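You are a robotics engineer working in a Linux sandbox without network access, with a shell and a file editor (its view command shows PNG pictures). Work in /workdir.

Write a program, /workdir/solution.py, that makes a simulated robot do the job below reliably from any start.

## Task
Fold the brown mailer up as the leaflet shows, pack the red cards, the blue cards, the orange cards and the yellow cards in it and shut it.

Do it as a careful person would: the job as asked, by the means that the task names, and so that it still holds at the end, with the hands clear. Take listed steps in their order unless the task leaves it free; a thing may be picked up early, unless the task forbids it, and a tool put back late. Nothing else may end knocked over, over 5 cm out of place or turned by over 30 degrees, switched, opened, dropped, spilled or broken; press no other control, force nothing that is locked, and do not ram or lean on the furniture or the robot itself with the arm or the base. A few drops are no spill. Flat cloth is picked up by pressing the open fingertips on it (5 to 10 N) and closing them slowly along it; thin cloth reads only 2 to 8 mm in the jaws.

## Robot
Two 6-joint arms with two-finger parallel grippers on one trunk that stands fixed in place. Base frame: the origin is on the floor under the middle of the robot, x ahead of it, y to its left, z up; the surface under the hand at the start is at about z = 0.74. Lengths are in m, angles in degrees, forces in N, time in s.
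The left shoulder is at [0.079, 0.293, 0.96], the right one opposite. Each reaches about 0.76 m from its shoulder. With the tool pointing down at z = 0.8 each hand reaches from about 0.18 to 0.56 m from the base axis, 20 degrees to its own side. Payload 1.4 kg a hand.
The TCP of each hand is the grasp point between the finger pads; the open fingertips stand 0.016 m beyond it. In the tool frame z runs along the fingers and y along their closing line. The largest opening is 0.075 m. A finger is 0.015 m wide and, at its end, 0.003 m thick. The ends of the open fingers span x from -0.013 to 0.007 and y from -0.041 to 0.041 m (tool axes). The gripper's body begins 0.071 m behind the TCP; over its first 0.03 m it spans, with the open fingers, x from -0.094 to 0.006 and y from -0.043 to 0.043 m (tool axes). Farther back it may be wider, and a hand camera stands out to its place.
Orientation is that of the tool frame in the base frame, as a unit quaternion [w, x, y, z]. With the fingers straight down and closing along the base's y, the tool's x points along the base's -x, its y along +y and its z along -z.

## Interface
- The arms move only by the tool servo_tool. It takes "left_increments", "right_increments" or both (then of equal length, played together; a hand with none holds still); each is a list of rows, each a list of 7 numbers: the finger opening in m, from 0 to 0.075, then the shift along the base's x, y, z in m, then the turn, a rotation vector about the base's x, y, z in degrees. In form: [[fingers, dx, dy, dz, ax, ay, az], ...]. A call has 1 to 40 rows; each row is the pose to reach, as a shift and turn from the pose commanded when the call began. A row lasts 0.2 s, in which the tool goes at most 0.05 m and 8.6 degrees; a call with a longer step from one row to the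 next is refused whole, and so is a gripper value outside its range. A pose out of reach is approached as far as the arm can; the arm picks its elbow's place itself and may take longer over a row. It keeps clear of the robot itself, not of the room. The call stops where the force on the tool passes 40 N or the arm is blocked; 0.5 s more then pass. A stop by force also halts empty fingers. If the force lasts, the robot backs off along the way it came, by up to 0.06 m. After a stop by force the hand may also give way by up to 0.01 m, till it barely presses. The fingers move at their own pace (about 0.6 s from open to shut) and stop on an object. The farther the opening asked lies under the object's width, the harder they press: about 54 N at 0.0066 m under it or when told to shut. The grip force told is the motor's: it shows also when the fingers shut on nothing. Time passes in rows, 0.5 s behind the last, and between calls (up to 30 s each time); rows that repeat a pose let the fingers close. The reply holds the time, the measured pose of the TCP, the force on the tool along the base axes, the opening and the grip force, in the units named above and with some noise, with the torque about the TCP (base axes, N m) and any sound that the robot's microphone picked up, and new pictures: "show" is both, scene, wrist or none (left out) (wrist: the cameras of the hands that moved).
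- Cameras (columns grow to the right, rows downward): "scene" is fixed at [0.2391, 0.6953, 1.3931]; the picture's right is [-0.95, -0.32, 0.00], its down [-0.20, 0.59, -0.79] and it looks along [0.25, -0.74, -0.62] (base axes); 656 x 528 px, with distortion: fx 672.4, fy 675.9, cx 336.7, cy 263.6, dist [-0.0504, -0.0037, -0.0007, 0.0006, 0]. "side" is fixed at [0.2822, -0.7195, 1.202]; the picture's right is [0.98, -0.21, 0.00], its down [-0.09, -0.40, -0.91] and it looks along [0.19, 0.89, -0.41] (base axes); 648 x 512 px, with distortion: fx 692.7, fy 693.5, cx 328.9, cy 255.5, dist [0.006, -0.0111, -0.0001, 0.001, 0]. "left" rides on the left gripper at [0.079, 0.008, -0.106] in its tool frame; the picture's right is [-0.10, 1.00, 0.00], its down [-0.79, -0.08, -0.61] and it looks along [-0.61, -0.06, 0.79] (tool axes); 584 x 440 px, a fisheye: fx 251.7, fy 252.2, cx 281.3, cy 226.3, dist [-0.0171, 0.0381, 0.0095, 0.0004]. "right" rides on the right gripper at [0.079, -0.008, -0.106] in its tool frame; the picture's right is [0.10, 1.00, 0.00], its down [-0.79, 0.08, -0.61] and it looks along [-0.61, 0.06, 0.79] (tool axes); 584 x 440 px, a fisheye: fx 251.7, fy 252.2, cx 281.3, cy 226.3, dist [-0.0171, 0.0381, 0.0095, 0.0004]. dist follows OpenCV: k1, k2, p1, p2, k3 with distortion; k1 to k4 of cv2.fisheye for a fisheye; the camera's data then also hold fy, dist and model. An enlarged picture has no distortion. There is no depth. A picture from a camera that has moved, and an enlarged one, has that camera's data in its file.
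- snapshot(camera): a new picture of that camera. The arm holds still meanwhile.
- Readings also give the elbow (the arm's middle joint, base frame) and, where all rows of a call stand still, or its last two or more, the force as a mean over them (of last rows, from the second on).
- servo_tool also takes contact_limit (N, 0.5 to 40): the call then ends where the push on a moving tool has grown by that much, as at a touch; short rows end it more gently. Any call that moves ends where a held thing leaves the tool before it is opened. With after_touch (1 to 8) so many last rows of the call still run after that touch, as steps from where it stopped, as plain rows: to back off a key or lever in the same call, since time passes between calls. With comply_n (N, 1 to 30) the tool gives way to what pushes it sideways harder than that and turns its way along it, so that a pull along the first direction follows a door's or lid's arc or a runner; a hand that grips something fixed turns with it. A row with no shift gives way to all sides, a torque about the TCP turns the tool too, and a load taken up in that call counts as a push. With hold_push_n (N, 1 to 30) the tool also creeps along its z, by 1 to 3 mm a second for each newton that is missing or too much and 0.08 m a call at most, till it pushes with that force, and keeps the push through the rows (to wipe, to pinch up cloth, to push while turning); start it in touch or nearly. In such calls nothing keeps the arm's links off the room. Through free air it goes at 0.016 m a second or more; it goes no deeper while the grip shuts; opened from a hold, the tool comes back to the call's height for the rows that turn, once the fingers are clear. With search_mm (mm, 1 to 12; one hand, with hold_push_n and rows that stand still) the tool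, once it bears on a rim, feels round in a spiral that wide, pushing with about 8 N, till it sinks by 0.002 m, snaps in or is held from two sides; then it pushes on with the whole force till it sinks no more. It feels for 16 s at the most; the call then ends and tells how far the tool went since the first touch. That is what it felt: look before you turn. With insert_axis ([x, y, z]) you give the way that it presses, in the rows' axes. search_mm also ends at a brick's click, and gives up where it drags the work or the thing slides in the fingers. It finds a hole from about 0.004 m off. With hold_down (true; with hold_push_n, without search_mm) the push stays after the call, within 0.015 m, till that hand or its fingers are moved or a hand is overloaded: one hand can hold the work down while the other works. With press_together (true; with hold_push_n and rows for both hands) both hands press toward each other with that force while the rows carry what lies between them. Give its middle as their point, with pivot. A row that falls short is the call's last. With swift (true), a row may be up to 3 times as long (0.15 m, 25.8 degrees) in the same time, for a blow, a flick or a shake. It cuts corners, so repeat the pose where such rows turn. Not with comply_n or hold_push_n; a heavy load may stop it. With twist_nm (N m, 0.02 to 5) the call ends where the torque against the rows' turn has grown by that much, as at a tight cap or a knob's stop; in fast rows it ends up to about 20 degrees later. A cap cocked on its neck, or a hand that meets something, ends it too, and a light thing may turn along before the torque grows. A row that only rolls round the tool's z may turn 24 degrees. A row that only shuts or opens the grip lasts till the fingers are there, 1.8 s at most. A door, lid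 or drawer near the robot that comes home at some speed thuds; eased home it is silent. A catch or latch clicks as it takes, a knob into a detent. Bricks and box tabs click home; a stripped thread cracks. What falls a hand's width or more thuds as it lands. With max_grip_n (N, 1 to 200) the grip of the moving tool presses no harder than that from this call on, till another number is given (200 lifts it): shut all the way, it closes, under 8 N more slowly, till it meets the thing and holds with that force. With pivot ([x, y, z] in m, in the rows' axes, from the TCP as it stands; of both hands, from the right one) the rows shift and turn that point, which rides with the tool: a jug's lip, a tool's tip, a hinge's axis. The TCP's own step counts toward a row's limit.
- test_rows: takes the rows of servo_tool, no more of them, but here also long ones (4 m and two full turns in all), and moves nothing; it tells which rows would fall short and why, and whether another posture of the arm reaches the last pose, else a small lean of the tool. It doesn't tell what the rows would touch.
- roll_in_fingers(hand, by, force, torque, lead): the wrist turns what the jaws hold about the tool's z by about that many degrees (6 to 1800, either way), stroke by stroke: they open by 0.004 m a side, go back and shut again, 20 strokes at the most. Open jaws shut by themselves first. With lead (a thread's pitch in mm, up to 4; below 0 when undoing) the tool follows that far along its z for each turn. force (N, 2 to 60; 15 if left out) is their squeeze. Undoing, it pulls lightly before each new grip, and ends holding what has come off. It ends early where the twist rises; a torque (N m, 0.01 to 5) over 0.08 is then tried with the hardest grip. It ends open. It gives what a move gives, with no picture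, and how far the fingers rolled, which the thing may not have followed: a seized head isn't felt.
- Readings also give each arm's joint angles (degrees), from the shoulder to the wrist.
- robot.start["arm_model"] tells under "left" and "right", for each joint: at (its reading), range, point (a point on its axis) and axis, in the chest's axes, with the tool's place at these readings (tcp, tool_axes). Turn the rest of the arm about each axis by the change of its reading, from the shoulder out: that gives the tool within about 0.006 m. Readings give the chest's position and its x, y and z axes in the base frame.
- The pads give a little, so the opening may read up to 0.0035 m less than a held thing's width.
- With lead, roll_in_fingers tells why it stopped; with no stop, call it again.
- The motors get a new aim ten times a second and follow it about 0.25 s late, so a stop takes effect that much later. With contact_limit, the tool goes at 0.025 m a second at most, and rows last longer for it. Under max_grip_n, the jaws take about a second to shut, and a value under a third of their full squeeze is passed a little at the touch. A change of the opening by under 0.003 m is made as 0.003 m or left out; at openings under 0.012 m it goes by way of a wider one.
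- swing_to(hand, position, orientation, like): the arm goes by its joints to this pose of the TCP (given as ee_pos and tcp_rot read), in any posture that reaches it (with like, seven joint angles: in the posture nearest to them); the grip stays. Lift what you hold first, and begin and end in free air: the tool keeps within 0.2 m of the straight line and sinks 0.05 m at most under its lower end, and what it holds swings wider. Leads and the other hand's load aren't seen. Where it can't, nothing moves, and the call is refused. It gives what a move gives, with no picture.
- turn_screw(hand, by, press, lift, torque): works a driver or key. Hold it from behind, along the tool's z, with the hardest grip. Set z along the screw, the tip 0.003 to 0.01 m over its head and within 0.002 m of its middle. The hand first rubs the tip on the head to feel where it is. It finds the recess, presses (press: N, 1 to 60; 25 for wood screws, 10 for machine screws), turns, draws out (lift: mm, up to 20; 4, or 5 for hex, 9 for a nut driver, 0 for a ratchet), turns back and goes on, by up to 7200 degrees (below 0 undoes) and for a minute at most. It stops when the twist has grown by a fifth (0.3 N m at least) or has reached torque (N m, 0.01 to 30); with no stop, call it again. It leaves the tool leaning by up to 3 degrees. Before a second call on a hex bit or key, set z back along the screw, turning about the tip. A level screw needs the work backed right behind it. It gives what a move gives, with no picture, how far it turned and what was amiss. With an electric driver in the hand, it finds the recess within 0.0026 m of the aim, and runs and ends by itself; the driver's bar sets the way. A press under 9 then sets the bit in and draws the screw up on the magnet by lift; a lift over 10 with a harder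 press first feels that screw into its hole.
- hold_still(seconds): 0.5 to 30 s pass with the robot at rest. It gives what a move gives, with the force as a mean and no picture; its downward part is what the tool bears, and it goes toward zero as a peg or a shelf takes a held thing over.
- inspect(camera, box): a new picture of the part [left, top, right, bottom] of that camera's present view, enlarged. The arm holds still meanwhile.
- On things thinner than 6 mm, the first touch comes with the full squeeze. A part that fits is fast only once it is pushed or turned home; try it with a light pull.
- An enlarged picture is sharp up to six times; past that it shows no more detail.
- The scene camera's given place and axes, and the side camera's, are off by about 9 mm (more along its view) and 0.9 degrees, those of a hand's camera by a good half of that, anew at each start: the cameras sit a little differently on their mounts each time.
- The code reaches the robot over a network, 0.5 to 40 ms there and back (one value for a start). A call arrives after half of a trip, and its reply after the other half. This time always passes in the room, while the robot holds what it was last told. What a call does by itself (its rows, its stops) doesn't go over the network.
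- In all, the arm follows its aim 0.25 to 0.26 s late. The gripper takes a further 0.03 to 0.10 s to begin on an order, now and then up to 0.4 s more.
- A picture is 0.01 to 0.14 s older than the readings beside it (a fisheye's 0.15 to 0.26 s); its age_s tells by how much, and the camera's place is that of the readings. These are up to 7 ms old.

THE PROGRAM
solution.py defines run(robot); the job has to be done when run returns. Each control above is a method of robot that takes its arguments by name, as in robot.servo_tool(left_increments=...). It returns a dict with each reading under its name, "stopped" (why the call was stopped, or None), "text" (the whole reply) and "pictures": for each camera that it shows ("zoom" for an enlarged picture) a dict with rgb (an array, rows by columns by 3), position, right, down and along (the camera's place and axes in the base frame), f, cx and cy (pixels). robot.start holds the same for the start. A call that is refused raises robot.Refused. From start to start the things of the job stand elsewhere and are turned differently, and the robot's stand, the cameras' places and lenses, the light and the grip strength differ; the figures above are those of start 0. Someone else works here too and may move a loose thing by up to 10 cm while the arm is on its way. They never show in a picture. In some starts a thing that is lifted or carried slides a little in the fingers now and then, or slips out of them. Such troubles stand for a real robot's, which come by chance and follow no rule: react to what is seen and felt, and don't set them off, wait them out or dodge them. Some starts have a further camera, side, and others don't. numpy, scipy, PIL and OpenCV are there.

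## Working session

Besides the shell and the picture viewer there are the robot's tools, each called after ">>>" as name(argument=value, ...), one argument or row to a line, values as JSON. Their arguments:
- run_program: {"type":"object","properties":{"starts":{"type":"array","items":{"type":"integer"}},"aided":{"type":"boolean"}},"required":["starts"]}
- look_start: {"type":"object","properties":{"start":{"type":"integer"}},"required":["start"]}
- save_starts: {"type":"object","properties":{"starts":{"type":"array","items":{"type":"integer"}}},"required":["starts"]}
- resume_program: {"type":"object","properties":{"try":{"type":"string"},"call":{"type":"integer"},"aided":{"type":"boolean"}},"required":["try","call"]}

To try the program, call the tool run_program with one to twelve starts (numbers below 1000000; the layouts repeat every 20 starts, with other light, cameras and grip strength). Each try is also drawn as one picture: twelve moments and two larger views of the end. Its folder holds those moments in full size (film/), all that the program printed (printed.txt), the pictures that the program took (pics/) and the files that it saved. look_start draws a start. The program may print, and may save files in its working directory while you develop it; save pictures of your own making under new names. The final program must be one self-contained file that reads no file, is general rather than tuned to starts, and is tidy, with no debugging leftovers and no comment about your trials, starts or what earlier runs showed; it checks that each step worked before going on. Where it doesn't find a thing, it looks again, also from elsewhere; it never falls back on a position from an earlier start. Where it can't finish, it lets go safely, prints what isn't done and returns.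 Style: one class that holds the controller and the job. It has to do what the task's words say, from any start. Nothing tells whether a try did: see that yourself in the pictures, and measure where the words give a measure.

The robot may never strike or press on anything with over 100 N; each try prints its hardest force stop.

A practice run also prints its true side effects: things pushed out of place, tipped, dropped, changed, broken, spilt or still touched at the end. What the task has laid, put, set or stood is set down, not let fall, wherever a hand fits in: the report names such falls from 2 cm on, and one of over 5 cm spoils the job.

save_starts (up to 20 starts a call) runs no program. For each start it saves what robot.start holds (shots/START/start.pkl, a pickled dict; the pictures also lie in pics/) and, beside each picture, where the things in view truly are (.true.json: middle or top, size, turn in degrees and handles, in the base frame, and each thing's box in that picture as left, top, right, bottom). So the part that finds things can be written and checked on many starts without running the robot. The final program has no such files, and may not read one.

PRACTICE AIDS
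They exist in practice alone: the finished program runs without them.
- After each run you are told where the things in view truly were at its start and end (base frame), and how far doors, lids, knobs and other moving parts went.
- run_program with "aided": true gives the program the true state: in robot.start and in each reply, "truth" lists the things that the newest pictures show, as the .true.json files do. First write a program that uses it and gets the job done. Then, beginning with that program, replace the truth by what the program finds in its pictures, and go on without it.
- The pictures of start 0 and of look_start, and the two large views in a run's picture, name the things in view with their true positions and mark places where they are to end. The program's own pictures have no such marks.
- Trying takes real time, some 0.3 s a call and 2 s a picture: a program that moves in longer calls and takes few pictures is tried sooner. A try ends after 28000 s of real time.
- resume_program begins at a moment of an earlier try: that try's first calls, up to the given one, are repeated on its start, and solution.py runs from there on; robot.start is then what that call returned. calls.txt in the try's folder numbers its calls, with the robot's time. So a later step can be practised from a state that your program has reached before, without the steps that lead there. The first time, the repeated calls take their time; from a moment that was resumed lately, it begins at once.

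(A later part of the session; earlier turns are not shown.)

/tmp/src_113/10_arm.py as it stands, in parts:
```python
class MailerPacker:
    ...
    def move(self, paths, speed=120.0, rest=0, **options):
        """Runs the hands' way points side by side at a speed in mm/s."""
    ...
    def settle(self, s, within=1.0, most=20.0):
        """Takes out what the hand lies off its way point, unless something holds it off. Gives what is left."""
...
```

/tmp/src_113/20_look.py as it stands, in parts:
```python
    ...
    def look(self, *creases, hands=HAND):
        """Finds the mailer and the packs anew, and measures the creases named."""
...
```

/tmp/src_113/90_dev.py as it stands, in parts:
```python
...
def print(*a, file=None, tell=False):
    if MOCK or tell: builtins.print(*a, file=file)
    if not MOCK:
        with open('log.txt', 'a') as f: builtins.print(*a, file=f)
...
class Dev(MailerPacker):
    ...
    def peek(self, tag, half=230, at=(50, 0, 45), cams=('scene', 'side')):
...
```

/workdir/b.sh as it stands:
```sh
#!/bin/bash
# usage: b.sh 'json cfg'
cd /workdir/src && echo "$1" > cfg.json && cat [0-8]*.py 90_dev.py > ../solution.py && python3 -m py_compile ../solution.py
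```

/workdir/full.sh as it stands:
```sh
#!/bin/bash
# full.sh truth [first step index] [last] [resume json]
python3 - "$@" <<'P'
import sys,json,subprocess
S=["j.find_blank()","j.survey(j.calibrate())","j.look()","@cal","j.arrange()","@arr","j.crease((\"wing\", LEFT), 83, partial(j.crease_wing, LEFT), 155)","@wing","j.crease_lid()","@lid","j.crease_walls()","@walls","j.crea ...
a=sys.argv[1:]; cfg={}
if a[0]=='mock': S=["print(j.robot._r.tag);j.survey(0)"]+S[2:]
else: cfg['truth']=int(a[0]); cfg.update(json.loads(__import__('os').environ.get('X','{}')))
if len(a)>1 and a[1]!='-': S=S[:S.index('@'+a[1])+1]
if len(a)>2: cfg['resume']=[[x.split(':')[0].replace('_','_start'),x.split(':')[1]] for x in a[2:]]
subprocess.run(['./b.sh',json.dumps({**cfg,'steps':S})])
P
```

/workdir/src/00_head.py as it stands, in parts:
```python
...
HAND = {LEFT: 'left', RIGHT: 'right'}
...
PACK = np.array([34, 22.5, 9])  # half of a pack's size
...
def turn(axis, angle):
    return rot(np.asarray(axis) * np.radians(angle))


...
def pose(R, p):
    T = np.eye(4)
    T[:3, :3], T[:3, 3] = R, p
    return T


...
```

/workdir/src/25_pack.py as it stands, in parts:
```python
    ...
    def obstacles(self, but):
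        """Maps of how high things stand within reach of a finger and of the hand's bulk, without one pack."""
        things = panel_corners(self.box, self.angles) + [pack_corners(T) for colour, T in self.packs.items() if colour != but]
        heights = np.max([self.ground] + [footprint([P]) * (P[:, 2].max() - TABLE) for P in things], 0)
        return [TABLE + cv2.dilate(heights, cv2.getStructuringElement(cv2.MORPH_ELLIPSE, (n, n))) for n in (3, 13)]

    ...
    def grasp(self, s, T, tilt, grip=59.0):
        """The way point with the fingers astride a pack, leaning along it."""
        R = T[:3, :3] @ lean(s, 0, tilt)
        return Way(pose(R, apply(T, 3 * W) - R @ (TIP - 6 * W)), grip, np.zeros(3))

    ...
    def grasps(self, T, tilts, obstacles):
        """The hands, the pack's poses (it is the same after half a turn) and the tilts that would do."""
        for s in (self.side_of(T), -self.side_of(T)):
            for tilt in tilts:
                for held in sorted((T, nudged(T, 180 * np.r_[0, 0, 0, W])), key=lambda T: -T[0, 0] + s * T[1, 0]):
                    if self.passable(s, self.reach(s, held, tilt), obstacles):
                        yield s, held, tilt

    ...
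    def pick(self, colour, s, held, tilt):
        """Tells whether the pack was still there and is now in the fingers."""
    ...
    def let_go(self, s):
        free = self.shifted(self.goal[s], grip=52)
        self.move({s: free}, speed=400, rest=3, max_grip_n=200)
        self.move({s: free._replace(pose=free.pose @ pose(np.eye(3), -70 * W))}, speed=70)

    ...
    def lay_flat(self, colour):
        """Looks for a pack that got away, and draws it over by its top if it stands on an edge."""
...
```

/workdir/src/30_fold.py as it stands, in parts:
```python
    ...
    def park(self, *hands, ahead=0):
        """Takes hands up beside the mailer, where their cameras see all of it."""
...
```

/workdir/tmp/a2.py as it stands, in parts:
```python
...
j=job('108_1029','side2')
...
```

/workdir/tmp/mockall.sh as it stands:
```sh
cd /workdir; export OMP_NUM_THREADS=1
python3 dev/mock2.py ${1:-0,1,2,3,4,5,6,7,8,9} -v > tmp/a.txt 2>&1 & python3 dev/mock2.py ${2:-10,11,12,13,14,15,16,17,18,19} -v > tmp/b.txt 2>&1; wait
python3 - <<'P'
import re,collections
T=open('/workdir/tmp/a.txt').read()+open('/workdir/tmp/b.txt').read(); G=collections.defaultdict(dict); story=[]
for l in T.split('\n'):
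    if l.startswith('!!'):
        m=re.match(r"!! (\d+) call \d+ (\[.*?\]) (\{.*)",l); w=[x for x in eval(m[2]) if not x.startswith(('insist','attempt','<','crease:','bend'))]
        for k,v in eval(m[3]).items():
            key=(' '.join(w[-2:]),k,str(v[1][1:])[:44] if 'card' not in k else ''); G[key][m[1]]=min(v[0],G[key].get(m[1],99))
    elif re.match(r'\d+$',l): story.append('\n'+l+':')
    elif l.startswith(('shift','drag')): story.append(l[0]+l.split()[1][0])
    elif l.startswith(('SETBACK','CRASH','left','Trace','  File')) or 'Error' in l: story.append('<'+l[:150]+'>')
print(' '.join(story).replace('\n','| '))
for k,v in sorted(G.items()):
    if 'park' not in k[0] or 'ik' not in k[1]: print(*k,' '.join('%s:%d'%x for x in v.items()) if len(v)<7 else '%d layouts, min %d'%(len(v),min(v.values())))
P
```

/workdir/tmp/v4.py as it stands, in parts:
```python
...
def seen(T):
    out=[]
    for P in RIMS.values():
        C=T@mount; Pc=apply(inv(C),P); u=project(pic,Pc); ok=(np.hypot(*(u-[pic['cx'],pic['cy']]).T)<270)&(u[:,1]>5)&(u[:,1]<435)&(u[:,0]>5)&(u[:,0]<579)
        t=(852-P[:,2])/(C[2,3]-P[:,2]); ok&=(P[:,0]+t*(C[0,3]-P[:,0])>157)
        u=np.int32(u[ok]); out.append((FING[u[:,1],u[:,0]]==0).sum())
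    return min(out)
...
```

```bash
cd /workdir && grep -v "^settle\|^opening" runs/119_start212/log.txt | cut -c1-200 | tail -32
```

```text
STOPS 648 servo_tool ['stops so far: 1, the hardest at 50 N'] None
WARN lay flat orange [378.9  29.  749. ] [ 0.  0. 10.] #655
WARN moved orange [412. 234.] [379.  28.] #659
#659 look 0.50 [386.5  55.8] -4.9  {}
inside ('red', [38.0, 43.0], 5) ('blue', [42.0, -35.0], 0) ('orange', [-2.0, -26.0], 6)
tidy orange
#676 look 0.50 [384.4  61.8] -5.1  {}
inside ('red', [37.0, 41.0], 5) ('blue', [42.0, -35.0], 0) ('orange', [-24.0, 28.0], 7)
plan yellow [ 659.2 -167.7] [ 456.1 -139.8] ((0, 38, 0), 3)
NOTE 682 ["right hand out of reach, approached as far as the arm can: row 10 (row 10: the arm can't take that pose from this posture; short by 0.02 m and 0.0 degrees)"]
plan yellow [ 658.4 -170.6] [ 456.  -137.9] ((0, 38, 0), 3)
drag yellow
WARN moved yellow [ 456. -138.] [ 466. -143.] #692
#692 look 0.50 [384.8  62.3] -5.1  {}
pick yellow -1 22 [ 0.2 -1.9]
grasp 74 [-1.2 -0.1 -0.3]
#709 look 0.53 [385.1  62.1] -5.1  {}
inside ('red', [36.0, 41.0], 5) ('blue', [42.0, -35.0], 0) ('orange', [-22.0, 32.0], 1) ('yellow', [-26.0, -39.0], 0)
== checkpoint packed call 713
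END call 713 t 1363
```

```bash
cd /workdir && cat > src/x1.txt <<'P'
def stand(colour, u, v, pitch, tilt, yaw=0):
    for s, held, _ in j.grasps(j.packs[colour], [tilt], j.obstacles(colour)):
        def at(rise, p=pitch, v=v):
            R = turn(W, -s * 90 + yaw) @ turn(V, p)
            return j.grasp(s, j.box @ pose(R, [u, s * v, np.abs(R[2]) @ PACK - 1.5 + rise]), tilt, 0)
        print('picked', j.pick(colour, s, held, tilt))
        j.move({s: [at(40, pitch / 2, v + 30), at(15, pitch, v + 10), at(8)]}, speed=80, rest=1); j.settle(s)
        j.move({s: at(0)}, speed=30, rest=1); j.let_go(s); j.park(*HAND); j.peek('stood', 200, (0, -120, 30)); print(j.seen.get(colour + ' cards'))
        j.lay_flat(colour); j.look(); j.peek('laid', 200, (0, -120, 30)); print(j.seen.get(colour + ' cards'))
        return
    print('no grasp', j.packs[colour][:3, 3])
stand('blue', 0, 120, -62, -12)
stand('blue', 0, 170, -90, -35, -20)
stand('blue', -20, 112, -90, -35)
stand('blue', 0, 115, -75, -25)
P
./b.sh '{"truth":1,"resume":[["113_start212","side2"]],"steps":["@side2","<x1.txt"]}'
```

```text
(no output)
```

>>> resume_program(
  try="113_start212",
  call=500,
  aided=true,
)

```text
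start 212: the program ran to its end; ended at 1124 s after 81 calls; force stops 0; side effects: none; picture: runs/120_start212/film.png
truly, at the start (base frame, m): brown mailer middle [0.414, 0.023, 0.741], turned -80.0 degrees; red cards middle [0.701, 0.286, 0.749], turned -153.0 degrees; brown mailer inside top [0.418, 0.024, 0.743], turned -80.0 degrees; blue cards middle [0.578, -0.15, 0.749], turned -139.0 degrees; orange cards middle [0.571, 0.296, 0.749], turned 47.0 degrees; yellow cards middle [0.674, -0.137, 0.749], turned 44.0 degrees; brown mailer left wall top middle [0.388, 0.176, 0.741], turned to 0.0 degrees (shut 90.0, open 0.0); brown mailer left inner wall middle [0.383, 0.207, 0.741], turned to 0.0 degrees (shut 90.0, open 0.0); brown mailer left outer wall middle [0.394, 0.144, 0.741], turned to 0.0 degrees (shut 90.0, open 0.0); brown mailer left front ear middle [0.304, 0.125, 0.741], turned to -0.0 degrees (shut 90.0, open 0.0); brown mailer left back ear middle [0.485, 0.156, 0.741], turned to 0.0 degrees (shut 90.0, open 0.0); pink ticket roll middle [0.338, -0.333, 0.755], turned -65.0 degrees; brown mailer front wall middle [0.323, 0.008, 0.741], turned to 0.0 degrees (shut 90.0, open 0.0); pink ticket roll middle [0.41, -0.332, 0.755], turned -15.0 degrees; pink ticket roll middle [0.334, -0.26, 0.755], turned -90.0 degrees; brown mailer back wall middle [0.506, 0.039, 0.741], turned to -0.0 degrees (shut 90.0, open 0.0)
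truly, at the end (base frame, m): 
truly, parts that move: brown mailer left wall top turns from 90 (shut) to 0 (open) degrees: 0 at the start, 0 to 95 on the way, 95 at the end; brown mailer left inner wall turns from 90 (shut) to 0 (open) degrees: 0 at the start, 0 to 85.3 on the way, 85.3 at the end; brown mailer left outer wall turns from 90 (shut) to 0 (open) degrees: 0 at the start, 0 to 89.6 on the way, 89.6 at the end; brown mailer left front ear turns from 90 (shut) to 0 (open) degrees: -0 at the start, -0 to 89.6 on the way, 89.6 at the end; brown mailer left back ear turns from 90 (shut) to 0 (open) degrees: 0 at the start, 0 to 89.6 on the way, 89.6 at the end; brown mailer front wall turns from 90 (shut) to 0 (open) degrees: 0 at the start, 0 to 89.3 on the way, 89.3 at the end; brown mailer back wall turns from 90 (shut) to 0 (open) degrees: -0 at the start, -0 to 89.1 on the way, 89.1 at the end; brown mailer right wall top turns from 90 (shut) to 0 (open) degrees: 91.9 at the start, 91.9 to 91.9 on the way, 91.9 at the end
END call 581 t 1123
```

```bash
cd /workdir && grep -v "^settle\|^opening" runs/120_start212/log.txt | cut -c1-170 | tail -50
```

```text
pick blue -1 -12 [-0.3 -0.4]
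grasp 74 [1.6 0.5 1.5]
picked True
#516 t1046 stood: beR 90 feL 90 feR 90 iL 85 iR 87 oL 90 oR 90 tL 95 tR 92 wL 90 wR 96 off [ 3.7 20. ] 3.1 tilt 0
{'name': 'blue cards', 'centre': [0.422, -0.038, 0.772], 'size': [0.045, 0.068, 0.018], 'yaw': -176.0, 'tilt': 51, 'foot_top_z': [0.74, 0.804]}
WARN lay flat blue [412.1 -56.3 773. ] [ 0.2 -8.2  5.7] #522
WARN lay flat blue [410.1 -62.9 749. ] [ 0.  0. 10.] #532
WARN moved blue [ 562. -177.] [410. -63.] #536
#538 look 0.46 at [409.  67.] 0 err [ -4.2 -18.8] -3.2  {}
#540 t1068 laid:  off [ 3.1 19. ] 3.2 tilt 0
{'name': 'blue cards', 'centre': [0.42, -0.046, 0.749], 'size': [0.045, 0.068, 0.018], 'yaw': -173.0, 'tilt': 0, 'foot_top_z': [0.74, 0.758]}
pick blue -1 -35 [ 0.1 -1.5]
grasp 74 [0.5 1.1 1. ]
picked True
#556 t1100 stood:  off [ 3.1 19. ] 3.2 tilt 0
{'name': 'blue cards', 'centre': [0.423, -0.089, 0.774], 'size': [0.045, 0.068, 0.018], 'yaw': -20.0, 'tilt': 90, 'foot_top_z': [0.74, 0.808]}
WARN lay flat blue [ 410.3 -107.   774. ] [4.4 9.  0. ] #562
WARN lay flat blue [ 398.  -129.7  749. ] [ 0.  0. 10.] #572
WARN moved blue [410. -64.] [ 397. -130.] #577
#579 look 0.49 at [409.  67.] 0 err [ -4.4 -19. ] -3.2  {}
#581 t1123 laid:  
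{'name': 'blue cards', 'centre': [0.423, -0.089, 0.774], 'size': [0.045, 0.068, 0.018], 'yaw': -20.0, 'tilt': 90, 'foot_top_z': [0.74, 0.808]}
no grasp [ 397.3 -130.5  749. ]
no grasp [ 397.3 -130.5  749. ]
END call 581 t 1123
```

```bash
cd /workdir && ./full.sh mock && timeout 560 bash tmp/mockall.sh 2>&1 | tail -15; ./full.sh 0 && rm -rf /tmp/src_121 && cp -r src /tmp/src_121
```

```text
set_down:944 let_go:949 AMP left ('j3',) 18:-15
set_down:944 let_go:950 AMP left ('j3',) 18:-11
shift_pack:965 pick:897 AMP right ('j3',) 10:-11
shift_pack:965 pick:909 AMP left ('j3',) 17:-11 18:-16
shift_pack:965 pick:909 AMP right ('j3',) 0:-11 10:-23
shift_pack:965 pick:911 AMP left ('j3',) 17:-11 18:-15
shift_pack:965 pick:911 AMP right ('j3',) 0:-11 10:-19
shift_pack:965 pick:915 AMP left ('j3',) 17:-11 18:-14
shift_pack:965 pick:915 AMP right ('j3',) 0:-10 10:-17
shift_pack:965 pick:917 AMP left ('j3',) 17:-12 18:-18
shift_pack:965 pick:917 AMP right ('j3',) 0:-12 10:-30
shut:1769 set_crease:1252 card right  20 layouts, min -1
swing_up:1762 raise_lid:1575 card left  20 layouts, min 2
swing_up:1762 raise_lid:1575 card right  20 layouts, min 4
swing_up:1762 raise_lid:1581 ik left ('j3',) 10:2 11:2 12:2 15:2 17:2
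```

>>> run_program(
  starts=[220,221,222,223,225,226,228,234,236,224,232,230],
)

```text
start 220: the program ran to its end; ended at 1483 s after 727 calls; force stops 0; side effects: none; picture: runs/121_start220/film.png
truly, at the start (base frame, m): brown mailer middle [0.287, -0.014, 0.741], turned -67.0 degrees; red cards middle [0.474, 0.251, 0.749], turned -137.0 degrees; brown mailer inside top [0.291, -0.013, 0.743], turned -67.0 degrees; blue cards middle [0.505, -0.171, 0.749], turned 118.0 degrees; orange cards middle [0.603, 0.17, 0.749], turned -82.0 degrees; yellow cards middle [0.604, -0.085, 0.749], turned 10.0 degrees; pink ticket roll middle [0.238, -0.383, 0.755], turned -65.0 degrees; pink ticket roll middle [0.31, -0.382, 0.755], turned -15.0 degrees; pink ticket roll middle [0.234, -0.31, 0.755], turned -90.0 degrees; pink ticket roll middle [0.306, -0.308, 0.755], turned -40.0 degrees; pink ticket roll middle [0.372, -0.338, 0.755], turned 10.0 degrees; peg stand middle [0.497, -0.34, 0.767], turned -90.0 degrees; brown mailer right inner wall middle [0.361, -0.186, 0.741], turned to 0.0 degrees (shut 90.0, open 0.0); brown mailer right front ear middle [0.25, -0.159, 0.741], turned to -0.0 degrees (shut 90.0, open 0.0); brown mailer left inner wall middle [0.214, 0.158, 0.741], turned to 0.0 degrees (shut 90.0, open 0.0); brown mailer right wall top middle [0.348, -0.157, 0.741], turned to 0.0 degrees (shut 90.0, open 0.0)
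truly, at the end (base frame, m): brown mailer middle [0.395, 0.039, 0.741], turned -111.0 degrees; red cards middle [0.438, 0.058, 0.752], turned 158.0 degrees; orange cards middle [0.384, 0.082, 0.752], turned 159.0 degrees; yellow cards middle [0.358, 0.016, 0.752], turned -21.0 degrees; brown mailer right wall top middle [0.362, -0.045, 0.799], turned to 93.5 degrees (shut 90.0, open 0.0); brown mailer left wall top middle [0.427, 0.123, 0.799], turned to 92.2 degrees (shut 90.0, open 0.0); brown mailer right outer wall middle [0.361, -0.048, 0.771], turned to 89.5 degrees (shut 90.0, open 0.0); brown mailer right lid wing middle [0.366, -0.034, 0.776], turned to 99.2 degrees (shut 90.0, open 0.0); brown mailer right inner wall middle [0.364, -0.042, 0.771], turned to 85.8 degrees (shut 90.0, open 0.0); brown mailer left outer wall middle [0.429, 0.126, 0.771], turned to 89.5 degrees (shut 90.0, open 0.0); brown mailer left lid wing middle [0.424, 0.115, 0.776], turned to 89.9 degrees (shut 90.0, open 0.0); brown mailer left inner wall middle [0.426, 0.119, 0.771], turned to 87.0 degrees (shut 90.0, open 0.0); brown mailer right front ear middle [0.329, -0.032, 0.77], turned to 89.6 degrees (shut 90.0, open 0.0); brown mailer left back ear middle [0.46, 0.11, 0.769], turned to 89.6 degrees (shut 90.0, open 0.0); brown mailer front wall middle [0.335, 0.062, 0.77], turned to 89.4 degrees (shut 90.0, open 0.0); brown mailer tuck flap middle [0.338, 0.061, 0.769], turned to 88.1 degrees (shut 90.0, open 0.0)
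truly, parts that move: brown mailer right inner wall turns from 90 (shut) to 0 (open) degrees: 0 at the start, 0 to 109.9 on the way, 85.8 at the end; brown mailer right front ear turns from 90 (shut) to 0 (open) degrees: -0 at the start, -18.9 to 152.2 on the way, 89.6 at the end; brown mailer left inner wall turns from 90 (shut) to 0 (open) degrees: 0 at the start, 0 to 99.6 on the way, 87 at the end; brown mailer right wall top turns from 90 (shut) to 0 (open) degrees: 0 at the start, 0 to 98 on the way, 93.5 at the end; brown mailer left back ear turns from 90 (shut) to 0 (open) degrees: 0 at the start, -10.1 to 153.7 on the way, 89.6 at the end; brown mailer left lid wing turns from 90 (shut) to 0 (open) degrees: 0 at the start, 0 to 158.1 on the way, 89.9 at the end; brown mailer left wall top turns from 90 (shut) to 0 (open) degrees: 0 at the start, 0 to 98.2 on the way, 92.2 at the end; brown mailer left outer wall turns from 90 (shut) to 0 (open) degrees: 0 at the start, -0.1 to 90.4 on the way, 89.5 at the end
END call 727 t 1483

start 221: the program ran to its end; ended at 1436 s after 704 calls; force stops 0; side effects: none; picture: runs/121_start221/film.png
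truly, at the start (base frame, m): brown mailer middle [0.238, -0.001, 0.741], turned -107.0 degrees; red cards middle [0.454, 0.152, 0.749], turned 26.0 degrees; brown mailer inside top [0.242, -0.002, 0.743], turned -107.0 degrees; blue cards middle [0.455, -0.247, 0.749], turned -8.0 degrees; orange cards middle [0.562, 0.211, 0.749], turned 115.0 degrees; yellow cards middle [0.541, -0.224, 0.749], turned 65.0 degrees; brown mailer right lid wing middle [0.386, -0.153, 0.741], turned to 0.0 degrees (shut 90.0, open 0.0); brown mailer right back ear middle [0.292, -0.141, 0.741], turned to 0.0 degrees (shut 90.0, open 0.0); brown mailer left inner wall middle [0.291, 0.178, 0.741], turned to 0.0 degrees (shut 90.0, open 0.0); brown mailer left back ear middle [0.36, 0.086, 0.741], turned to 0.0 degrees (shut 90.0, open 0.0); brown mailer left wall top middle [0.282, 0.148, 0.741], turned to 0.0 degrees (shut 90.0, open 0.0); brown mailer left outer wall middle [0.273, 0.117, 0.741], turned to 0.0 degrees (shut 90.0, open 0.0); brown mailer lid middle [0.414, -0.054, 0.741], turned to -0.0 degrees (shut 90.0, open 0.0); brown mailer left lid wing middle [0.446, 0.045, 0.741], turned to 0.0 degrees (shut 90.0, open 0.0); brown mailer back wall middle [0.327, -0.028, 0.741], turned to -0.0 degrees (shut 90.0, open 0.0); brown mailer right outer wall middle [0.203, -0.118, 0.741], turned to 0.0 degrees (shut 90.0, open 0.0)
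truly, at the end (base frame, m): brown mailer middle [0.404, -0.011, 0.741], turned -111.0 degrees; red cards middle [0.449, 0.012, 0.752], turned -20.0 degrees; brown mailer inside top [0.408, -0.013, 0.743], turned -111.0 degrees; blue cards middle [0.424, -0.057, 0.752], turned -20.0 degrees; orange cards middle [0.392, 0.036, 0.752], turned -20.0 degrees; yellow cards middle [0.368, -0.034, 0.752], turned 161.0 degrees; brown mailer right wall top middle [0.372, -0.096, 0.8], turned to 88.6 degrees (shut 90.0, open 0.0); brown mailer left wall top middle [0.436, 0.073, 0.799], turned to 92.7 degrees (shut 90.0, open 0.0); brown mailer right back ear middle [0.405, -0.108, 0.769], turned to 89.6 degrees (shut 90.0, open 0.0); brown mailer left front ear middle [0.403, 0.086, 0.77], turned to 89.6 degrees (shut 90.0, open 0.0); brown mailer right outer wall middle [0.371, -0.099, 0.771], turned to 89.5 degrees (shut 90.0, open 0.0); brown mailer right lid wing middle [0.375, -0.086, 0.776], turned to 94.8 degrees (shut 90.0, open 0.0); brown mailer right inner wall middle [0.373, -0.092, 0.771], turned to 90.7 degrees (shut 90.0, open 0.0); brown mailer left outer wall middle [0.438, 0.076, 0.771], turned to 89.5 degrees (shut 90.0, open 0.0); brown mailer left lid wing middle [0.433, 0.065, 0.776], turned to 89.5 degrees (shut 90.0, open 0.0); brown mailer left inner wall middle [0.435, 0.069, 0.771], turned to 86.5 degrees (shut 90.0, open 0.0)
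truly, parts that move: brown mailer right lid wing turns from 90 (shut) to 0 (open) degrees: 0 at the start, 0 to 160 on the way, 94.8 at the end; brown mailer right back ear turns from 90 (shut) to 0 (open) degrees: 0 at the start, -7 to 150.1 on the way, 89.6 at the end; brown mailer left inner wall turns from 90 (shut) to 0 (open) degrees: 0 at the start, 0 to 101.4 on the way, 86.5 at the end; brown mailer left back ear turns from 90 (shut) to 0 (open) degrees: 0 at the start, -7 to 148.5 on the way, 89.6 at the end; brown mailer left wall top turns from 90 (shut) to 0 (open) degrees: 0 at the start, 0 to 98 on the way, 92.7 at the end; brown mailer left outer wall turns from 90 (shut) to 0 (open) degrees: 0 at the start, -0.1 to 90.4 on the way, 89.5 at the end; brown mailer lid turns from 90 (shut) to 0 (open) degrees: -0 at the start, -125.4 to 91.3 on the way, 91.2 at the end; brown mailer left lid wing turns from 90 (shut) to 0 (open) degrees: 0 at the start, 0 to 158.8 on the way, 89.5 at the end
END call 704 t 1436

start 222: the program ran to its end; ended at 1466 s after 721 calls; force stops 0; side effects: none; picture: runs/121_start222/film.png
truly, at the start (base frame, m): brown mailer middle [0.369, -0.035, 0.741], turned -103.0 degrees; red cards middle [0.499, 0.14, 0.749], turned 0.0 degrees; brown mailer inside top [0.373, -0.036, 0.743], turned -103.0 degrees; blue cards middle [0.459, -0.262, 0.749], turned 19.0 degrees; orange cards middle [0.571, 0.119, 0.749], turned -159.0 degrees; yellow cards middle [0.593, -0.269, 0.749], turned 106.0 degrees; pink ticket roll middle [0.288, -0.483, 0.755], turned -65.0 degrees; pink ticket roll middle [0.284, -0.41, 0.755], turned -90.0 degrees; pink ticket roll middle [0.36, -0.482, 0.755],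 turned -15.0 degrees; pink ticket roll middle [0.356, -0.408, 0.755], turned -40.0 degrees; pink ticket roll middle [0.422, -0.438, 0.755], turned 10.0 degrees; brown mailer right inner wall middle [0.329, -0.218, 0.741], turned to 0.0 degrees (shut 90.0, open 0.0); peg stand middle [0.547, -0.44, 0.767], turned -90.0 degrees; brown mailer right wall top middle [0.336, -0.187, 0.741], turned to 0.0 degrees (shut 90.0, open 0.0); brown mailer left inner wall middle [0.41, 0.147, 0.741], turned to 0.0 degrees (shut 90.0, open 0.0); brown mailer right outer wall middle [0.343, -0.155, 0.741], turned to 0.0 degrees (shut 90.0, open 0.0)
truly, at the end (base frame, m): brown mailer middle [0.404, -0.053, 0.741], turned -111.0 degrees; red cards middle [0.446, -0.031, 0.752], turned -20.0 degrees; brown mailer inside top [0.407, -0.054, 0.743], turned -111.0 degrees; blue cards middle [0.425, -0.096, 0.752], turned -19.0 degrees; orange cards middle [0.391, -0.004, 0.752], turned 160.0 degrees; yellow cards middle [0.367, -0.076, 0.752], turned 161.0 degrees; brown mailer right wall top middle [0.372, -0.137, 0.799], turned to 92.3 degrees (shut 90.0, open 0.0); brown mailer left wall top middle [0.435, 0.032, 0.799], turned to 92.0 degrees (shut 90.0, open 0.0); brown mailer right back ear middle [0.405, -0.149, 0.769], turned to 89.6 degrees (shut 90.0, open 0.0); brown mailer left front ear middle [0.402, 0.044, 0.77], turned to 89.6 degrees (shut 90.0, open 0.0); brown mailer right outer wall middle [0.371, -0.14, 0.771], turned to 89.5 degrees (shut 90.0, open 0.0); brown mailer right lid wing middle [0.375, -0.128, 0.776], turned to 93.9 degrees (shut 90.0, open 0.0); brown mailer right inner wall middle [0.373, -0.134, 0.771], turned to 87.0 degrees (shut 90.0, open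 0.0); brown mailer left outer wall middle [0.437, 0.035, 0.771], turned to 89.5 degrees (shut 90.0, open 0.0); brown mailer left lid wing middle [0.432, 0.024, 0.776], turned to 90.5 degrees (shut 90.0, open 0.0); brown mailer right front ear middle [0.339, -0.124, 0.77], turned to 89.6 degrees (shut 90.0, open 0.0)
truly, parts that move: brown mailer right inner wall turns from 90 (shut) to 0 (open) degrees: 0 at the start, 0 to 112.2 on the way, 87 at the end; brown mailer right wall top turns from 90 (shut) to 0 (open) degrees: 0 at the start, 0 to 96.7 on the way, 92.3 at the end; brown mailer left inner wall turns from 90 (shut) to 0 (open) degrees: 0 at the start, -0.1 to 102 on the way, 87.3 at the end; brown mailer right outer wall turns from 90 (shut) to 0 (open) degrees: 0 at the start, -0.1 to 90 on the way, 89.5 at the end; brown mailer left front ear turns from 90 (shut) to 0 (open) degrees: -0 at the start, -12.9 to 145.7 on the way, 89.6 at the end; brown mailer left wall top turns from 90 (shut) to 0 (open) degrees: 0 at the start, -0.6 to 98 on the way, 92 at the end; brown mailer left outer wall turns from 90 (shut) to 0 (open) degrees: 0 at the start, 0 to 90.3 on the way, 89.5 at the end; brown mailer left back ear turns from 90 (shut) to 0 (open) degrees: 0 at the start, -5.1 to 146.2 on the way, 89.6 at the end
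END call 721 t 1466

start 223: the program ran to its end; ended at 1437 s after 714 calls; force stops 0; side effects: none; picture: runs/121_start223/film.png
truly, at the start (base frame, m): brown mailer middle [0.303, -0.045, 0.741], turned -98.0 degrees; red cards middle [0.448, 0.149, 0.749], turned -9.0 degrees; brown mailer inside top [0.307, -0.046, 0.743], turned -98.0 degrees; blue cards middle [0.426, -0.285, 0.749], turned -38.0 degrees; orange cards middle [0.575, 0.106, 0.749], turned -124.0 degrees; yellow cards middle [0.56, -0.302, 0.749], turned 21.0 degrees; brown mailer left wall top middle [0.324, 0.108, 0.741], turned to 0.0 degrees (shut 90.0, open 0.0); brown mailer left inner wall middle [0.328, 0.14, 0.741], turned to 0.0 degrees (shut 90.0, open 0.0); brown mailer right back ear middle [0.378, -0.175, 0.741], turned to 0.0 degrees (shut 90.0, open 0.0); brown mailer left outer wall middle [0.32, 0.076, 0.741], turned to 0.0 degrees (shut 90.0, open 0.0); brown mailer right wall top middle [0.282, -0.199, 0.741], turned to 0.0 degrees (shut 90.0, open 0.0); brown mailer right outer wall middle [0.286, -0.167, 0.741], turned to 0.0 degrees (shut 90.0, open 0.0); brown mailer right inner wall middle [0.278, -0.23, 0.741], turned to 0.0 degrees (shut 90.0, open 0.0); brown mailer left front ear middle [0.228, 0.084, 0.741], turned to -0.0 degrees (shut 90.0, open 0.0); brown mailer left back ear middle [0.41, 0.059, 0.741], turned to 0.0 degrees (shut 90.0, open 0.0); brown mailer right lid wing middle [0.473, -0.173, 0.741], turned to 0.0 degrees (shut 90.0, open 0.0)
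truly, at the end (base frame, m): brown mailer middle [0.41, -0.058, 0.741], turned -113.0 degrees; red cards middle [0.451, -0.039, 0.752], turned -23.0 degrees; brown mailer inside top [0.413, -0.059, 0.743], turned -113.0 degrees; blue cards middle [0.425, -0.102, 0.752], turned -22.0 degrees; orange cards middle [0.398, -0.014, 0.752], turned 157.0 degrees; yellow cards middle [0.37, -0.08, 0.752], turned 158.0 degrees; brown mailer right wall top middle [0.375, -0.141, 0.799], turned to 91.1 degrees (shut 90.0, open 0.0); brown mailer left wall top middle [0.444, 0.025, 0.799], turned to 91.8 degrees (shut 90.0, open 0.0); brown mailer right back ear middle [0.408, -0.155, 0.769], turned to 89.6 degrees (shut 90.0, open 0.0); brown mailer left front ear middle [0.411, 0.039, 0.77], turned to 89.6 degrees (shut 90.0, open 0.0); brown mailer right outer wall middle [0.374, -0.144, 0.771], turned to 89.5 degrees (shut 90.0, open 0.0); brown mailer right lid wing middle [0.379, -0.132, 0.776], turned to 93.4 degrees (shut 90.0, open 0.0); brown mailer right inner wall middle [0.377, -0.138, 0.771], turned to 88.2 degrees (shut 90.0, open 0.0); brown mailer left outer wall middle [0.446, 0.029, 0.771], turned to 89.5 degrees (shut 90.0, open 0.0); brown mailer left lid wing middle [0.441, 0.017, 0.776], turned to 93.0 degrees (shut 90.0, open 0.0); brown mailer left inner wall middle [0.443, 0.022, 0.771], turned to 87.5 degrees (shut 90.0, open 0.0)
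truly, parts that move: brown mailer left wall top turns from 90 (shut) to 0 (open) degrees: 0 at the start, 0 to 98.2 on the way, 91.8 at the end; brown mailer left inner wall turns from 90 (shut) to 0 (open) degrees: 0 at the start, 0 to 107.7 on the way, 87.5 at the end; brown mailer right back ear turns from 90 (shut) to 0 (open) degrees: 0 at the start, -4.4 to 150.4 on the way, 89.6 at the end; brown mailer left outer wall turns from 90 (shut) to 0 (open) degrees: 0 at the start, -0.1 to 90.3 on the way, 89.5 at the end; brown mailer right wall top turns from 90 (shut) to 0 (open) degrees: 0 at the start, 0 to 97.5 on the way, 91.1 at the end; brown mailer right outer wall turns from 90 (shut) to 0 (open) degrees: 0 at the start, -0.1 to 90 on the way, 89.5 at the end; brown mailer right inner wall turns from 90 (shut) to 0 (open) degrees: 0 at the start, -0.1 to 109.9 on the way, 88.2 at the end; brown mailer left front ear turns from 90 (shut) to 0 (open) degrees: -0 at the start, -17.7 to 149.9 on the way, 89.6 at the end
END call 714 t 1436

start 225: the program ran to its end; ended at 1401 s after 693 calls; force stops 0; side effects: none; picture: runs/121_start225/film.png
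truly, at the start (base frame, m): brown mailer middle [0.296, 0.005, 0.741], turned -88.0 degrees; red cards middle [0.421, 0.218, 0.749], turned 1.0 degrees; brown mailer inside top [0.3, 0.005, 0.743], turned -88.0 degrees; blue cards middle [0.458, -0.214, 0.749], turned -128.0 degrees; orange cards middle [0.586, 0.201, 0.749], turned 42.0 degrees; yellow cards middle [0.581, -0.212, 0.749], turned 127.0 degrees; brown mailer right wall top middle [0.3, -0.15, 0.741], turned to 0.0 degrees (shut 90.0, open 0.0); brown mailer right outer wall middle [0.299, -0.117, 0.741], turned to 0.0 degrees (shut 90.0, open 0.0); brown mailer right inner wall middle [0.301, -0.182, 0.741], turned to 0.0 degrees (shut 90.0, open 0.0); brown mailer right back ear middle [0.391, -0.111, 0.741], turned to 0.0 degrees (shut 90.0, open 0.0); brown mailer right front ear middle [0.208, -0.116, 0.741], turned to -0.0 degrees (shut 90.0, open 0.0); brown mailer left outer wall middle [0.293, 0.128, 0.741], turned to 0.0 degrees (shut 90.0, open 0.0); brown mailer left wall top middle [0.292, 0.16, 0.741], turned to 0.0 degrees (shut 90.0, open 0.0); brown mailer left inner wall middle [0.291, 0.192, 0.741], turned to 0.0 degrees (shut 90.0, open 0.0); brown mailer left back ear middle [0.385, 0.126, 0.741], turned to 0.0 degrees (shut 90.0, open 0.0); brown mailer left front ear middle [0.201, 0.121, 0.741], turned to -0.0 degrees (shut 90.0, open 0.0)
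truly, at the end (base frame, m): brown mailer middle [0.401, -0.007, 0.741], turned -111.0 degrees; red cards middle [0.444, 0.015, 0.752], turned -21.0 degrees; brown mailer inside top [0.405, -0.009, 0.743], turned -111.0 degrees; blue cards middle [0.422, -0.052, 0.752], turned -19.0 degrees; orange cards middle [0.389, 0.04, 0.752], turned -20.0 degrees; yellow cards middle [0.369, -0.03, 0.752], turned 160.0 degrees; brown mailer right wall top middle [0.369, -0.091, 0.799], turned to 93.4 degrees (shut 90.0, open 0.0); brown mailer left wall top middle [0.434, 0.077, 0.799], turned to 92.4 degrees (shut 90.0, open 0.0); brown mailer right back ear middle [0.402, -0.104, 0.769], turned to 89.6 degrees (shut 90.0, open 0.0); brown mailer left front ear middle [0.4, 0.09, 0.77], turned to 89.6 degrees (shut 90.0, open 0.0); brown mailer right outer wall middle [0.368, -0.094, 0.771], turned to 89.5 degrees (shut 90.0, open 0.0); brown mailer right lid wing middle [0.372, -0.082, 0.776], turned to 95.7 degrees (shut 90.0, open 0.0); brown mailer right inner wall middle [0.37, -0.088, 0.771], turned to 85.9 degrees (shut 90.0, open 0.0); brown mailer left outer wall middle [0.435, 0.08, 0.771], turned to 89.5 degrees (shut 90.0, open 0.0); brown mailer left lid wing middle [0.43, 0.07, 0.776], turned to 89.6 degrees (shut 90.0, open 0.0); brown mailer right front ear middle [0.336, -0.078, 0.77], turned to 89.6 degrees (shut 90.0, open 0.0)
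truly, parts that move: brown mailer right wall top turns from 90 (shut) to 0 (open) degrees: 0 at the start, 0 to 96.7 on the way, 93.4 at the end; brown mailer right outer wall turns from 90 (shut) to 0 (open) degrees: 0 at the start, -0.1 to 90 on the way, 89.5 at the end; brown mailer right inner wall turns from 90 (shut) to 0 (open) degrees: 0 at the start, -0.3 to 110 on the way, 85.9 at the end; brown mailer right back ear turns from 90 (shut) to 0 (open) degrees: 0 at the start, -6.3 to 156.8 on the way, 89.6 at the end; brown mailer right front ear turns from 90 (shut) to 0 (open) degrees: -0 at the start, -12.2 to 153.4 on the way, 89.6 at the end; brown mailer left outer wall turns from 90 (shut) to 0 (open) degrees: 0 at the start, -0.1 to 90.3 on the way, 89.5 at the end; brown mailer left wall top turns from 90 (shut) to 0 (open) degrees: 0 at the start, 0 to 98.2 on the way, 92.4 at the end; brown mailer left inner wall turns from 90 (shut) to 0 (open) degrees: 0 at the start, 0 to 99.5 on the way, 86.8 at the end
END call 693 t 1401

start 226: the program ran to its end; ended at 1422 s after 694 calls; force stops 0; side effects: none; picture: runs/121_start226/film.png
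truly, at the start (base frame, m): brown mailer middle [0.275, 0.029, 0.741], turned -93.0 degrees; red cards middle [0.435, 0.255, 0.749], turned -2.0 degrees; brown mailer inside top [0.279, 0.029, 0.743], turned -93.0 degrees; blue cards middle [0.39, -0.21, 0.749], turned 102.0 degrees; orange cards middle [0.548, 0.232, 0.749], turned -80.0 degrees; yellow cards middle [0.532, -0.204, 0.749], turned 90.0 degrees; brown mailer right back ear middle [0.36, -0.094, 0.741], turned to 0.0 degrees (shut 90.0, open 0.0); brown mailer right outer wall middle [0.268, -0.093, 0.741], turned to 0.0 degrees (shut 90.0, open 0.0); brown mailer right wall top middle [0.266, -0.125, 0.741], turned to 0.0 degrees (shut 90.0, open 0.0); brown mailer right inner wall middle [0.265, -0.157, 0.741], turned to 0.0 degrees (shut 90.0, open 0.0); brown mailer back wall middle [0.368, 0.024, 0.741], turned to -0.0 degrees (shut 90.0, open 0.0); brown mailer right lid wing middle [0.455, -0.084, 0.741], turned to 0.0 degrees (shut 90.0, open 0.0); brown mailer right front ear middle [0.177, -0.084, 0.741], turned to -0.0 degrees (shut 90.0, open 0.0); brown mailer lid middle [0.459, 0.019, 0.741], turned to -0.0 degrees (shut 90.0, open 0.0); brown mailer front wall middle [0.182, 0.034, 0.741], turned to 0.0 degrees (shut 90.0, open 0.0); pink ticket roll middle [0.256, -0.308, 0.755], turned -40.0 degrees
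truly, at the end (base frame, m): brown mailer middle [0.399, 0.082, 0.742], turned -111.0 degrees; red cards middle [0.445, 0.106, 0.752], turned -20.0 degrees; brown mailer inside top [0.403, 0.08, 0.743], turned -111.0 degrees; blue cards middle [0.419, 0.039, 0.752], turned 161.0 degrees; orange cards middle [0.387, 0.127, 0.752], turned 160.0 degrees; yellow cards middle [0.365, 0.057, 0.752], turned 160.0 degrees; brown mailer right wall top middle [0.367, -0.003, 0.799], turned to 93.4 degrees (shut 90.0, open 0.0); brown mailer left wall top middle [0.431, 0.166, 0.799], turned to 94.9 degrees (shut 90.0, open 0.0); brown mailer left front ear middle [0.397, 0.179, 0.77], turned to 89.6 degrees (shut 90.0, open 0.0); brown mailer right back ear middle [0.4, -0.015, 0.769], turned to 89.6 degrees (shut 90.0, open 0.0); brown mailer right outer wall middle [0.366, -0.006, 0.771], turned to 89.5 degrees (shut 90.0, open 0.0); brown mailer right lid wing middle [0.371, 0.007, 0.776], turned to 94.6 degrees (shut 90.0, open 0.0); brown mailer right inner wall middle [0.369, 0.001, 0.771], turned to 85.9 degrees (shut 90.0, open 0.0); brown mailer left outer wall middle [0.432, 0.169, 0.771], turned to 89.6 degrees (shut 90.0, open 0.0); brown mailer left lid wing middle [0.428, 0.158, 0.776], turned to 90.2 degrees (shut 90.0, open 0.0); brown mailer left inner wall middle [0.43, 0.163, 0.77], turned to 85.4 degrees (shut 90.0, open 0.0)
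truly, parts that move: brown mailer right back ear turns from 90 (shut) to 0 (open) degrees: 0 at the start, -8.5 to 154.4 on the way, 89.6 at the end; brown mailer right outer wall turns from 90 (shut) to 0 (open) degrees: 0 at the start, -0.1 to 90 on the way, 89.5 at the end; brown mailer right wall top turns from 90 (shut) to 0 (open) degrees: 0 at the start, 0 to 96.9 on the way, 93.4 at the end; brown mailer right inner wall turns from 90 (shut) to 0 (open) degrees: 0 at the start, -0.1 to 109.9 on the way, 85.9 at the end; brown mailer back wall turns from 90 (shut) to 0 (open) degrees: -0 at the start, -0.1 to 138.8 on the way, 90.7 at the end; brown mailer right lid wing turns from 90 (shut) to 0 (open) degrees: 0 at the start, 0 to 158.5 on the way, 94.6 at the end; brown mailer right front ear turns from 90 (shut) to 0 (open) degrees: -0 at the start, -18.9 to 157.6 on the way, 89.6 at the end; brown mailer lid turns from 90 (shut) to 0 (open) degrees: -0 at the start, -126.1 to 91.4 on the way, 91.4 at the end
END call 694 t 1422

start 228: the program ran to its end; ended at 1376 s after 683 calls; force stops 0; side effects: none; picture: runs/121_start228/film.png
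truly, at the start (base frame, m): brown mailer middle [0.303, 0.028, 0.741], turned -94.0 degrees; red cards middle [0.372, 0.279, 0.749], turned 81.0 degrees; brown mailer inside top [0.307, 0.028, 0.743], turned -94.0 degrees; blue cards middle [0.43, -0.209, 0.749], turned -3.0 degrees; orange cards middle [0.527, 0.233, 0.749], turned 88.0 degrees; yellow cards middle [0.503, -0.177, 0.749], turned -23.0 degrees; brown mailer left inner wall middle [0.318, 0.214, 0.741], turned to 0.0 degrees (shut 90.0, open 0.0); brown mailer left wall top middle [0.316, 0.182, 0.741], turned to 0.0 degrees (shut 90.0, open 0.0); brown mailer left back ear middle [0.404, 0.139, 0.741], turned to 0.0 degrees (shut 90.0, open 0.0); brown mailer left outer wall middle [0.313, 0.15, 0.741], turned to 0.0 degrees (shut 90.0, open 0.0); pink ticket roll middle [0.26, -0.382, 0.755], turned -15.0 degrees; brown mailer left lid wing middle [0.497, 0.116, 0.741], turned to 0.0 degrees (shut 90.0, open 0.0); pink ticket roll middle [0.322, -0.338, 0.755], turned 10.0 degrees; brown mailer left front ear middle [0.221, 0.153, 0.741], turned to -0.0 degrees (shut 90.0, open 0.0); brown mailer back wall middle [0.396, 0.021, 0.741], turned to -0.0 degrees (shut 90.0, open 0.0); pink ticket roll middle [0.188, -0.383, 0.755], turned -65.0 degrees
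truly, at the end (base frame, m): brown mailer middle [0.389, 0.043, 0.741], turned -112.0 degrees; red cards middle [0.432, 0.062, 0.752], turned -21.0 degrees; brown mailer inside top [0.393, 0.042, 0.743], turned -112.0 degrees; blue cards middle [0.41, -0.003, 0.752], turned -19.0 degrees; orange cards middle [0.379, 0.089, 0.752], turned -21.0 degrees; yellow cards middle [0.359, 0.02, 0.752], turned -20.0 degrees; brown mailer right wall top middle [0.356, -0.04, 0.799], turned to 93.4 degrees (shut 90.0, open 0.0); brown mailer left wall top middle [0.423, 0.127, 0.799], turned to 92.6 degrees (shut 90.0, open 0.0); brown mailer right back ear middle [0.388, -0.053, 0.769], turned to 89.6 degrees (shut 90.0, open 0.0); brown mailer right outer wall middle [0.354, -0.044, 0.771], turned to 89.5 degrees (shut 90.0, open 0.0); brown mailer left front ear middle [0.389, 0.14, 0.77], turned to 89.6 degrees (shut 90.0, open 0.0); brown mailer right lid wing middle [0.359, -0.03, 0.776], turned to 96.9 degrees (shut 90.0, open 0.0); brown mailer right inner wall middle [0.357, -0.037, 0.771], turned to 85.9 degrees (shut 90.0, open 0.0); brown mailer left outer wall middle [0.424, 0.13, 0.771], turned to 89.5 degrees (shut 90.0, open 0.0); brown mailer left lid wing middle [0.419, 0.12, 0.776], turned to 89.3 degrees (shut 90.0, open 0.0); brown mailer right front ear middle [0.323, -0.027, 0.77], turned to 89.6 degrees (shut 90.0, open 0.0)
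truly, parts that move: brown mailer left inner wall turns from 90 (shut) to 0 (open) degrees: 0 at the start, 0 to 100.3 on the way, 86.7 at the end; brown mailer left wall top turns from 90 (shut) to 0 (open) degrees: 0 at the start, 0 to 98 on the way, 92.6 at the end; brown mailer left back ear turns from 90 (shut) to 0 (open) degrees: 0 at the start, -7.9 to 153.8 on the way, 89.6 at the end; brown mailer left outer wall turns from 90 (shut) to 0 (open) degrees: 0 at the start, -0.1 to 90.4 on the way, 89.5 at the end; brown mailer left lid wing turns from 90 (shut) to 0 (open) degrees: 0 at the start, 0 to 159 on the way, 89.3 at the end; brown mailer left front ear turns from 90 (shut) to 0 (open) degrees: -0 at the start, -19 to 153.3 on the way, 89.6 at the end; brown mailer back wall turns from 90 (shut) to 0 (open) degrees: -0 at the start, -0 to 138.5 on the way, 90.9 at the end; brown mailer right inner wall turns from 90 (shut) to 0 (open) degrees: 0 at the start, 0 to 109.4 on the way, 85.9 at the end
END call 683 t 1376

start 234: the program ran to its end; ended at 1470 s after 739 calls; force stops 0; side effects: none; picture: runs/121_start234/film.png
truly, at the start (base frame, m): brown mailer middle [0.387, -0.012, 0.741], turned -91.0 degrees; red cards middle [0.493, 0.213, 0.749], turned 0.0 degrees; brown mailer inside top [0.391, -0.012, 0.743], turned -91.0 degrees; blue cards middle [0.595, -0.2, 0.749], turned 2.0 degrees; orange cards middle [0.585, 0.191, 0.749], turned 10.0 degrees; yellow cards middle [0.673, -0.243, 0.749], turned -17.0 degrees; pink ticket roll middle [0.288, -0.433, 0.755], turned -65.0 degrees; pink ticket roll middle [0.36, -0.432, 0.755], turned -15.0 degrees; pink ticket roll middle [0.284, -0.36, 0.755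], turned -90.0 degrees; pink ticket roll middle [0.356, -0.358, 0.755], turned -40.0 degrees; pink ticket roll middle [0.422, -0.388, 0.755], turned 10.0 degrees; peg stand middle [0.547, -0.39, 0.767], turned -90.0 degrees; brown mailer right inner wall middle [0.384, -0.198, 0.741], turned to 0.0 degrees (shut 90.0, open 0.0); brown mailer left inner wall middle [0.391, 0.175, 0.741], turned to 0.0 degrees (shut 90.0, open 0.0); brown mailer right wall top middle [0.385, -0.167, 0.741], turned to 0.0 degrees (shut 90.0, open 0.0); brown mailer left wall top middle [0.39, 0.143, 0.741], turned to 0.0 degrees (shut 90.0, open 0.0)
truly, at the end (base frame, m): brown mailer middle [0.413, -0.012, 0.741], turned -113.0 degrees; red cards middle [0.458, 0.009, 0.752], turned -23.0 degrees; brown mailer inside top [0.417, -0.013, 0.743], turned -113.0 degrees; blue cards middle [0.433, -0.055, 0.752], turned -21.0 degrees; orange cards middle [0.401, 0.033, 0.752], turned -22.0 degrees; yellow cards middle [0.377, -0.033, 0.752], turned -22.0 degrees; brown mailer right wall top middle [0.378, -0.095, 0.799], turned to 93.7 degrees (shut 90.0, open 0.0); brown mailer left wall top middle [0.448, 0.072, 0.799], turned to 91.3 degrees (shut 90.0, open 0.0); brown mailer left front ear middle [0.415, 0.085, 0.77], turned to 89.6 degrees (shut 90.0, open 0.0); brown mailer right back ear middle [0.411, -0.108, 0.769], turned to 89.6 degrees (shut 90.0, open 0.0); brown mailer right outer wall middle [0.377, -0.098, 0.771], turned to 89.5 degrees (shut 90.0, open 0.0); brown mailer right lid wing middle [0.382, -0.086, 0.776], turned to 93.5 degrees (shut 90.0, open 0.0); brown mailer right inner wall middle [0.38, -0.091, 0.771], turned to 85.6 degrees (shut 90.0, open 0.0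); brown mailer left outer wall middle [0.449, 0.075, 0.771], turned to 89.5 degrees (shut 90.0, open 0.0); brown mailer left lid wing middle [0.444, 0.062, 0.776], turned to 95.8 degrees (shut 90.0, open 0.0); brown mailer left inner wall middle [0.446, 0.068, 0.771], turned to 88.0 degrees (shut 90.0, open 0.0)
truly, parts that move: brown mailer right inner wall turns from 90 (shut) to 0 (open) degrees: 0 at the start, 0 to 110.1 on the way, 85.6 at the end; brown mailer left inner wall turns from 90 (shut) to 0 (open) degrees: 0 at the start, -0.1 to 107.4 on the way, 88 at the end; brown mailer right wall top turns from 90 (shut) to 0 (open) degrees: 0 at the start, 0 to 98.2 on the way, 93.7 at the end; brown mailer left wall top turns from 90 (shut) to 0 (open) degrees: 0 at the start, 0 to 98.1 on the way, 91.3 at the end; brown mailer left front ear turns from 90 (shut) to 0 (open) degrees: -0 at the start, -22.7 to 149.2 on the way, 89.6 at the end; brown mailer left outer wall turns from 90 (shut) to 0 (open) degrees: 0 at the start, -0.1 to 89.9 on the way, 89.5 at the end; brown mailer left back ear turns from 90 (shut) to 0 (open) degrees: 0 at the start, -7.3 to 149.6 on the way, 89.6 at the end; brown mailer left lid wing turns from 90 (shut) to 0 (open) degrees: 0 at the start, 0 to 159.9 on the way, 95.8 at the end
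END call 739 t 1470

start 236: the program ran to its end; ended at 1424 s after 696 calls; force stops 0; side effects: none; picture: runs/121_start236/film.png
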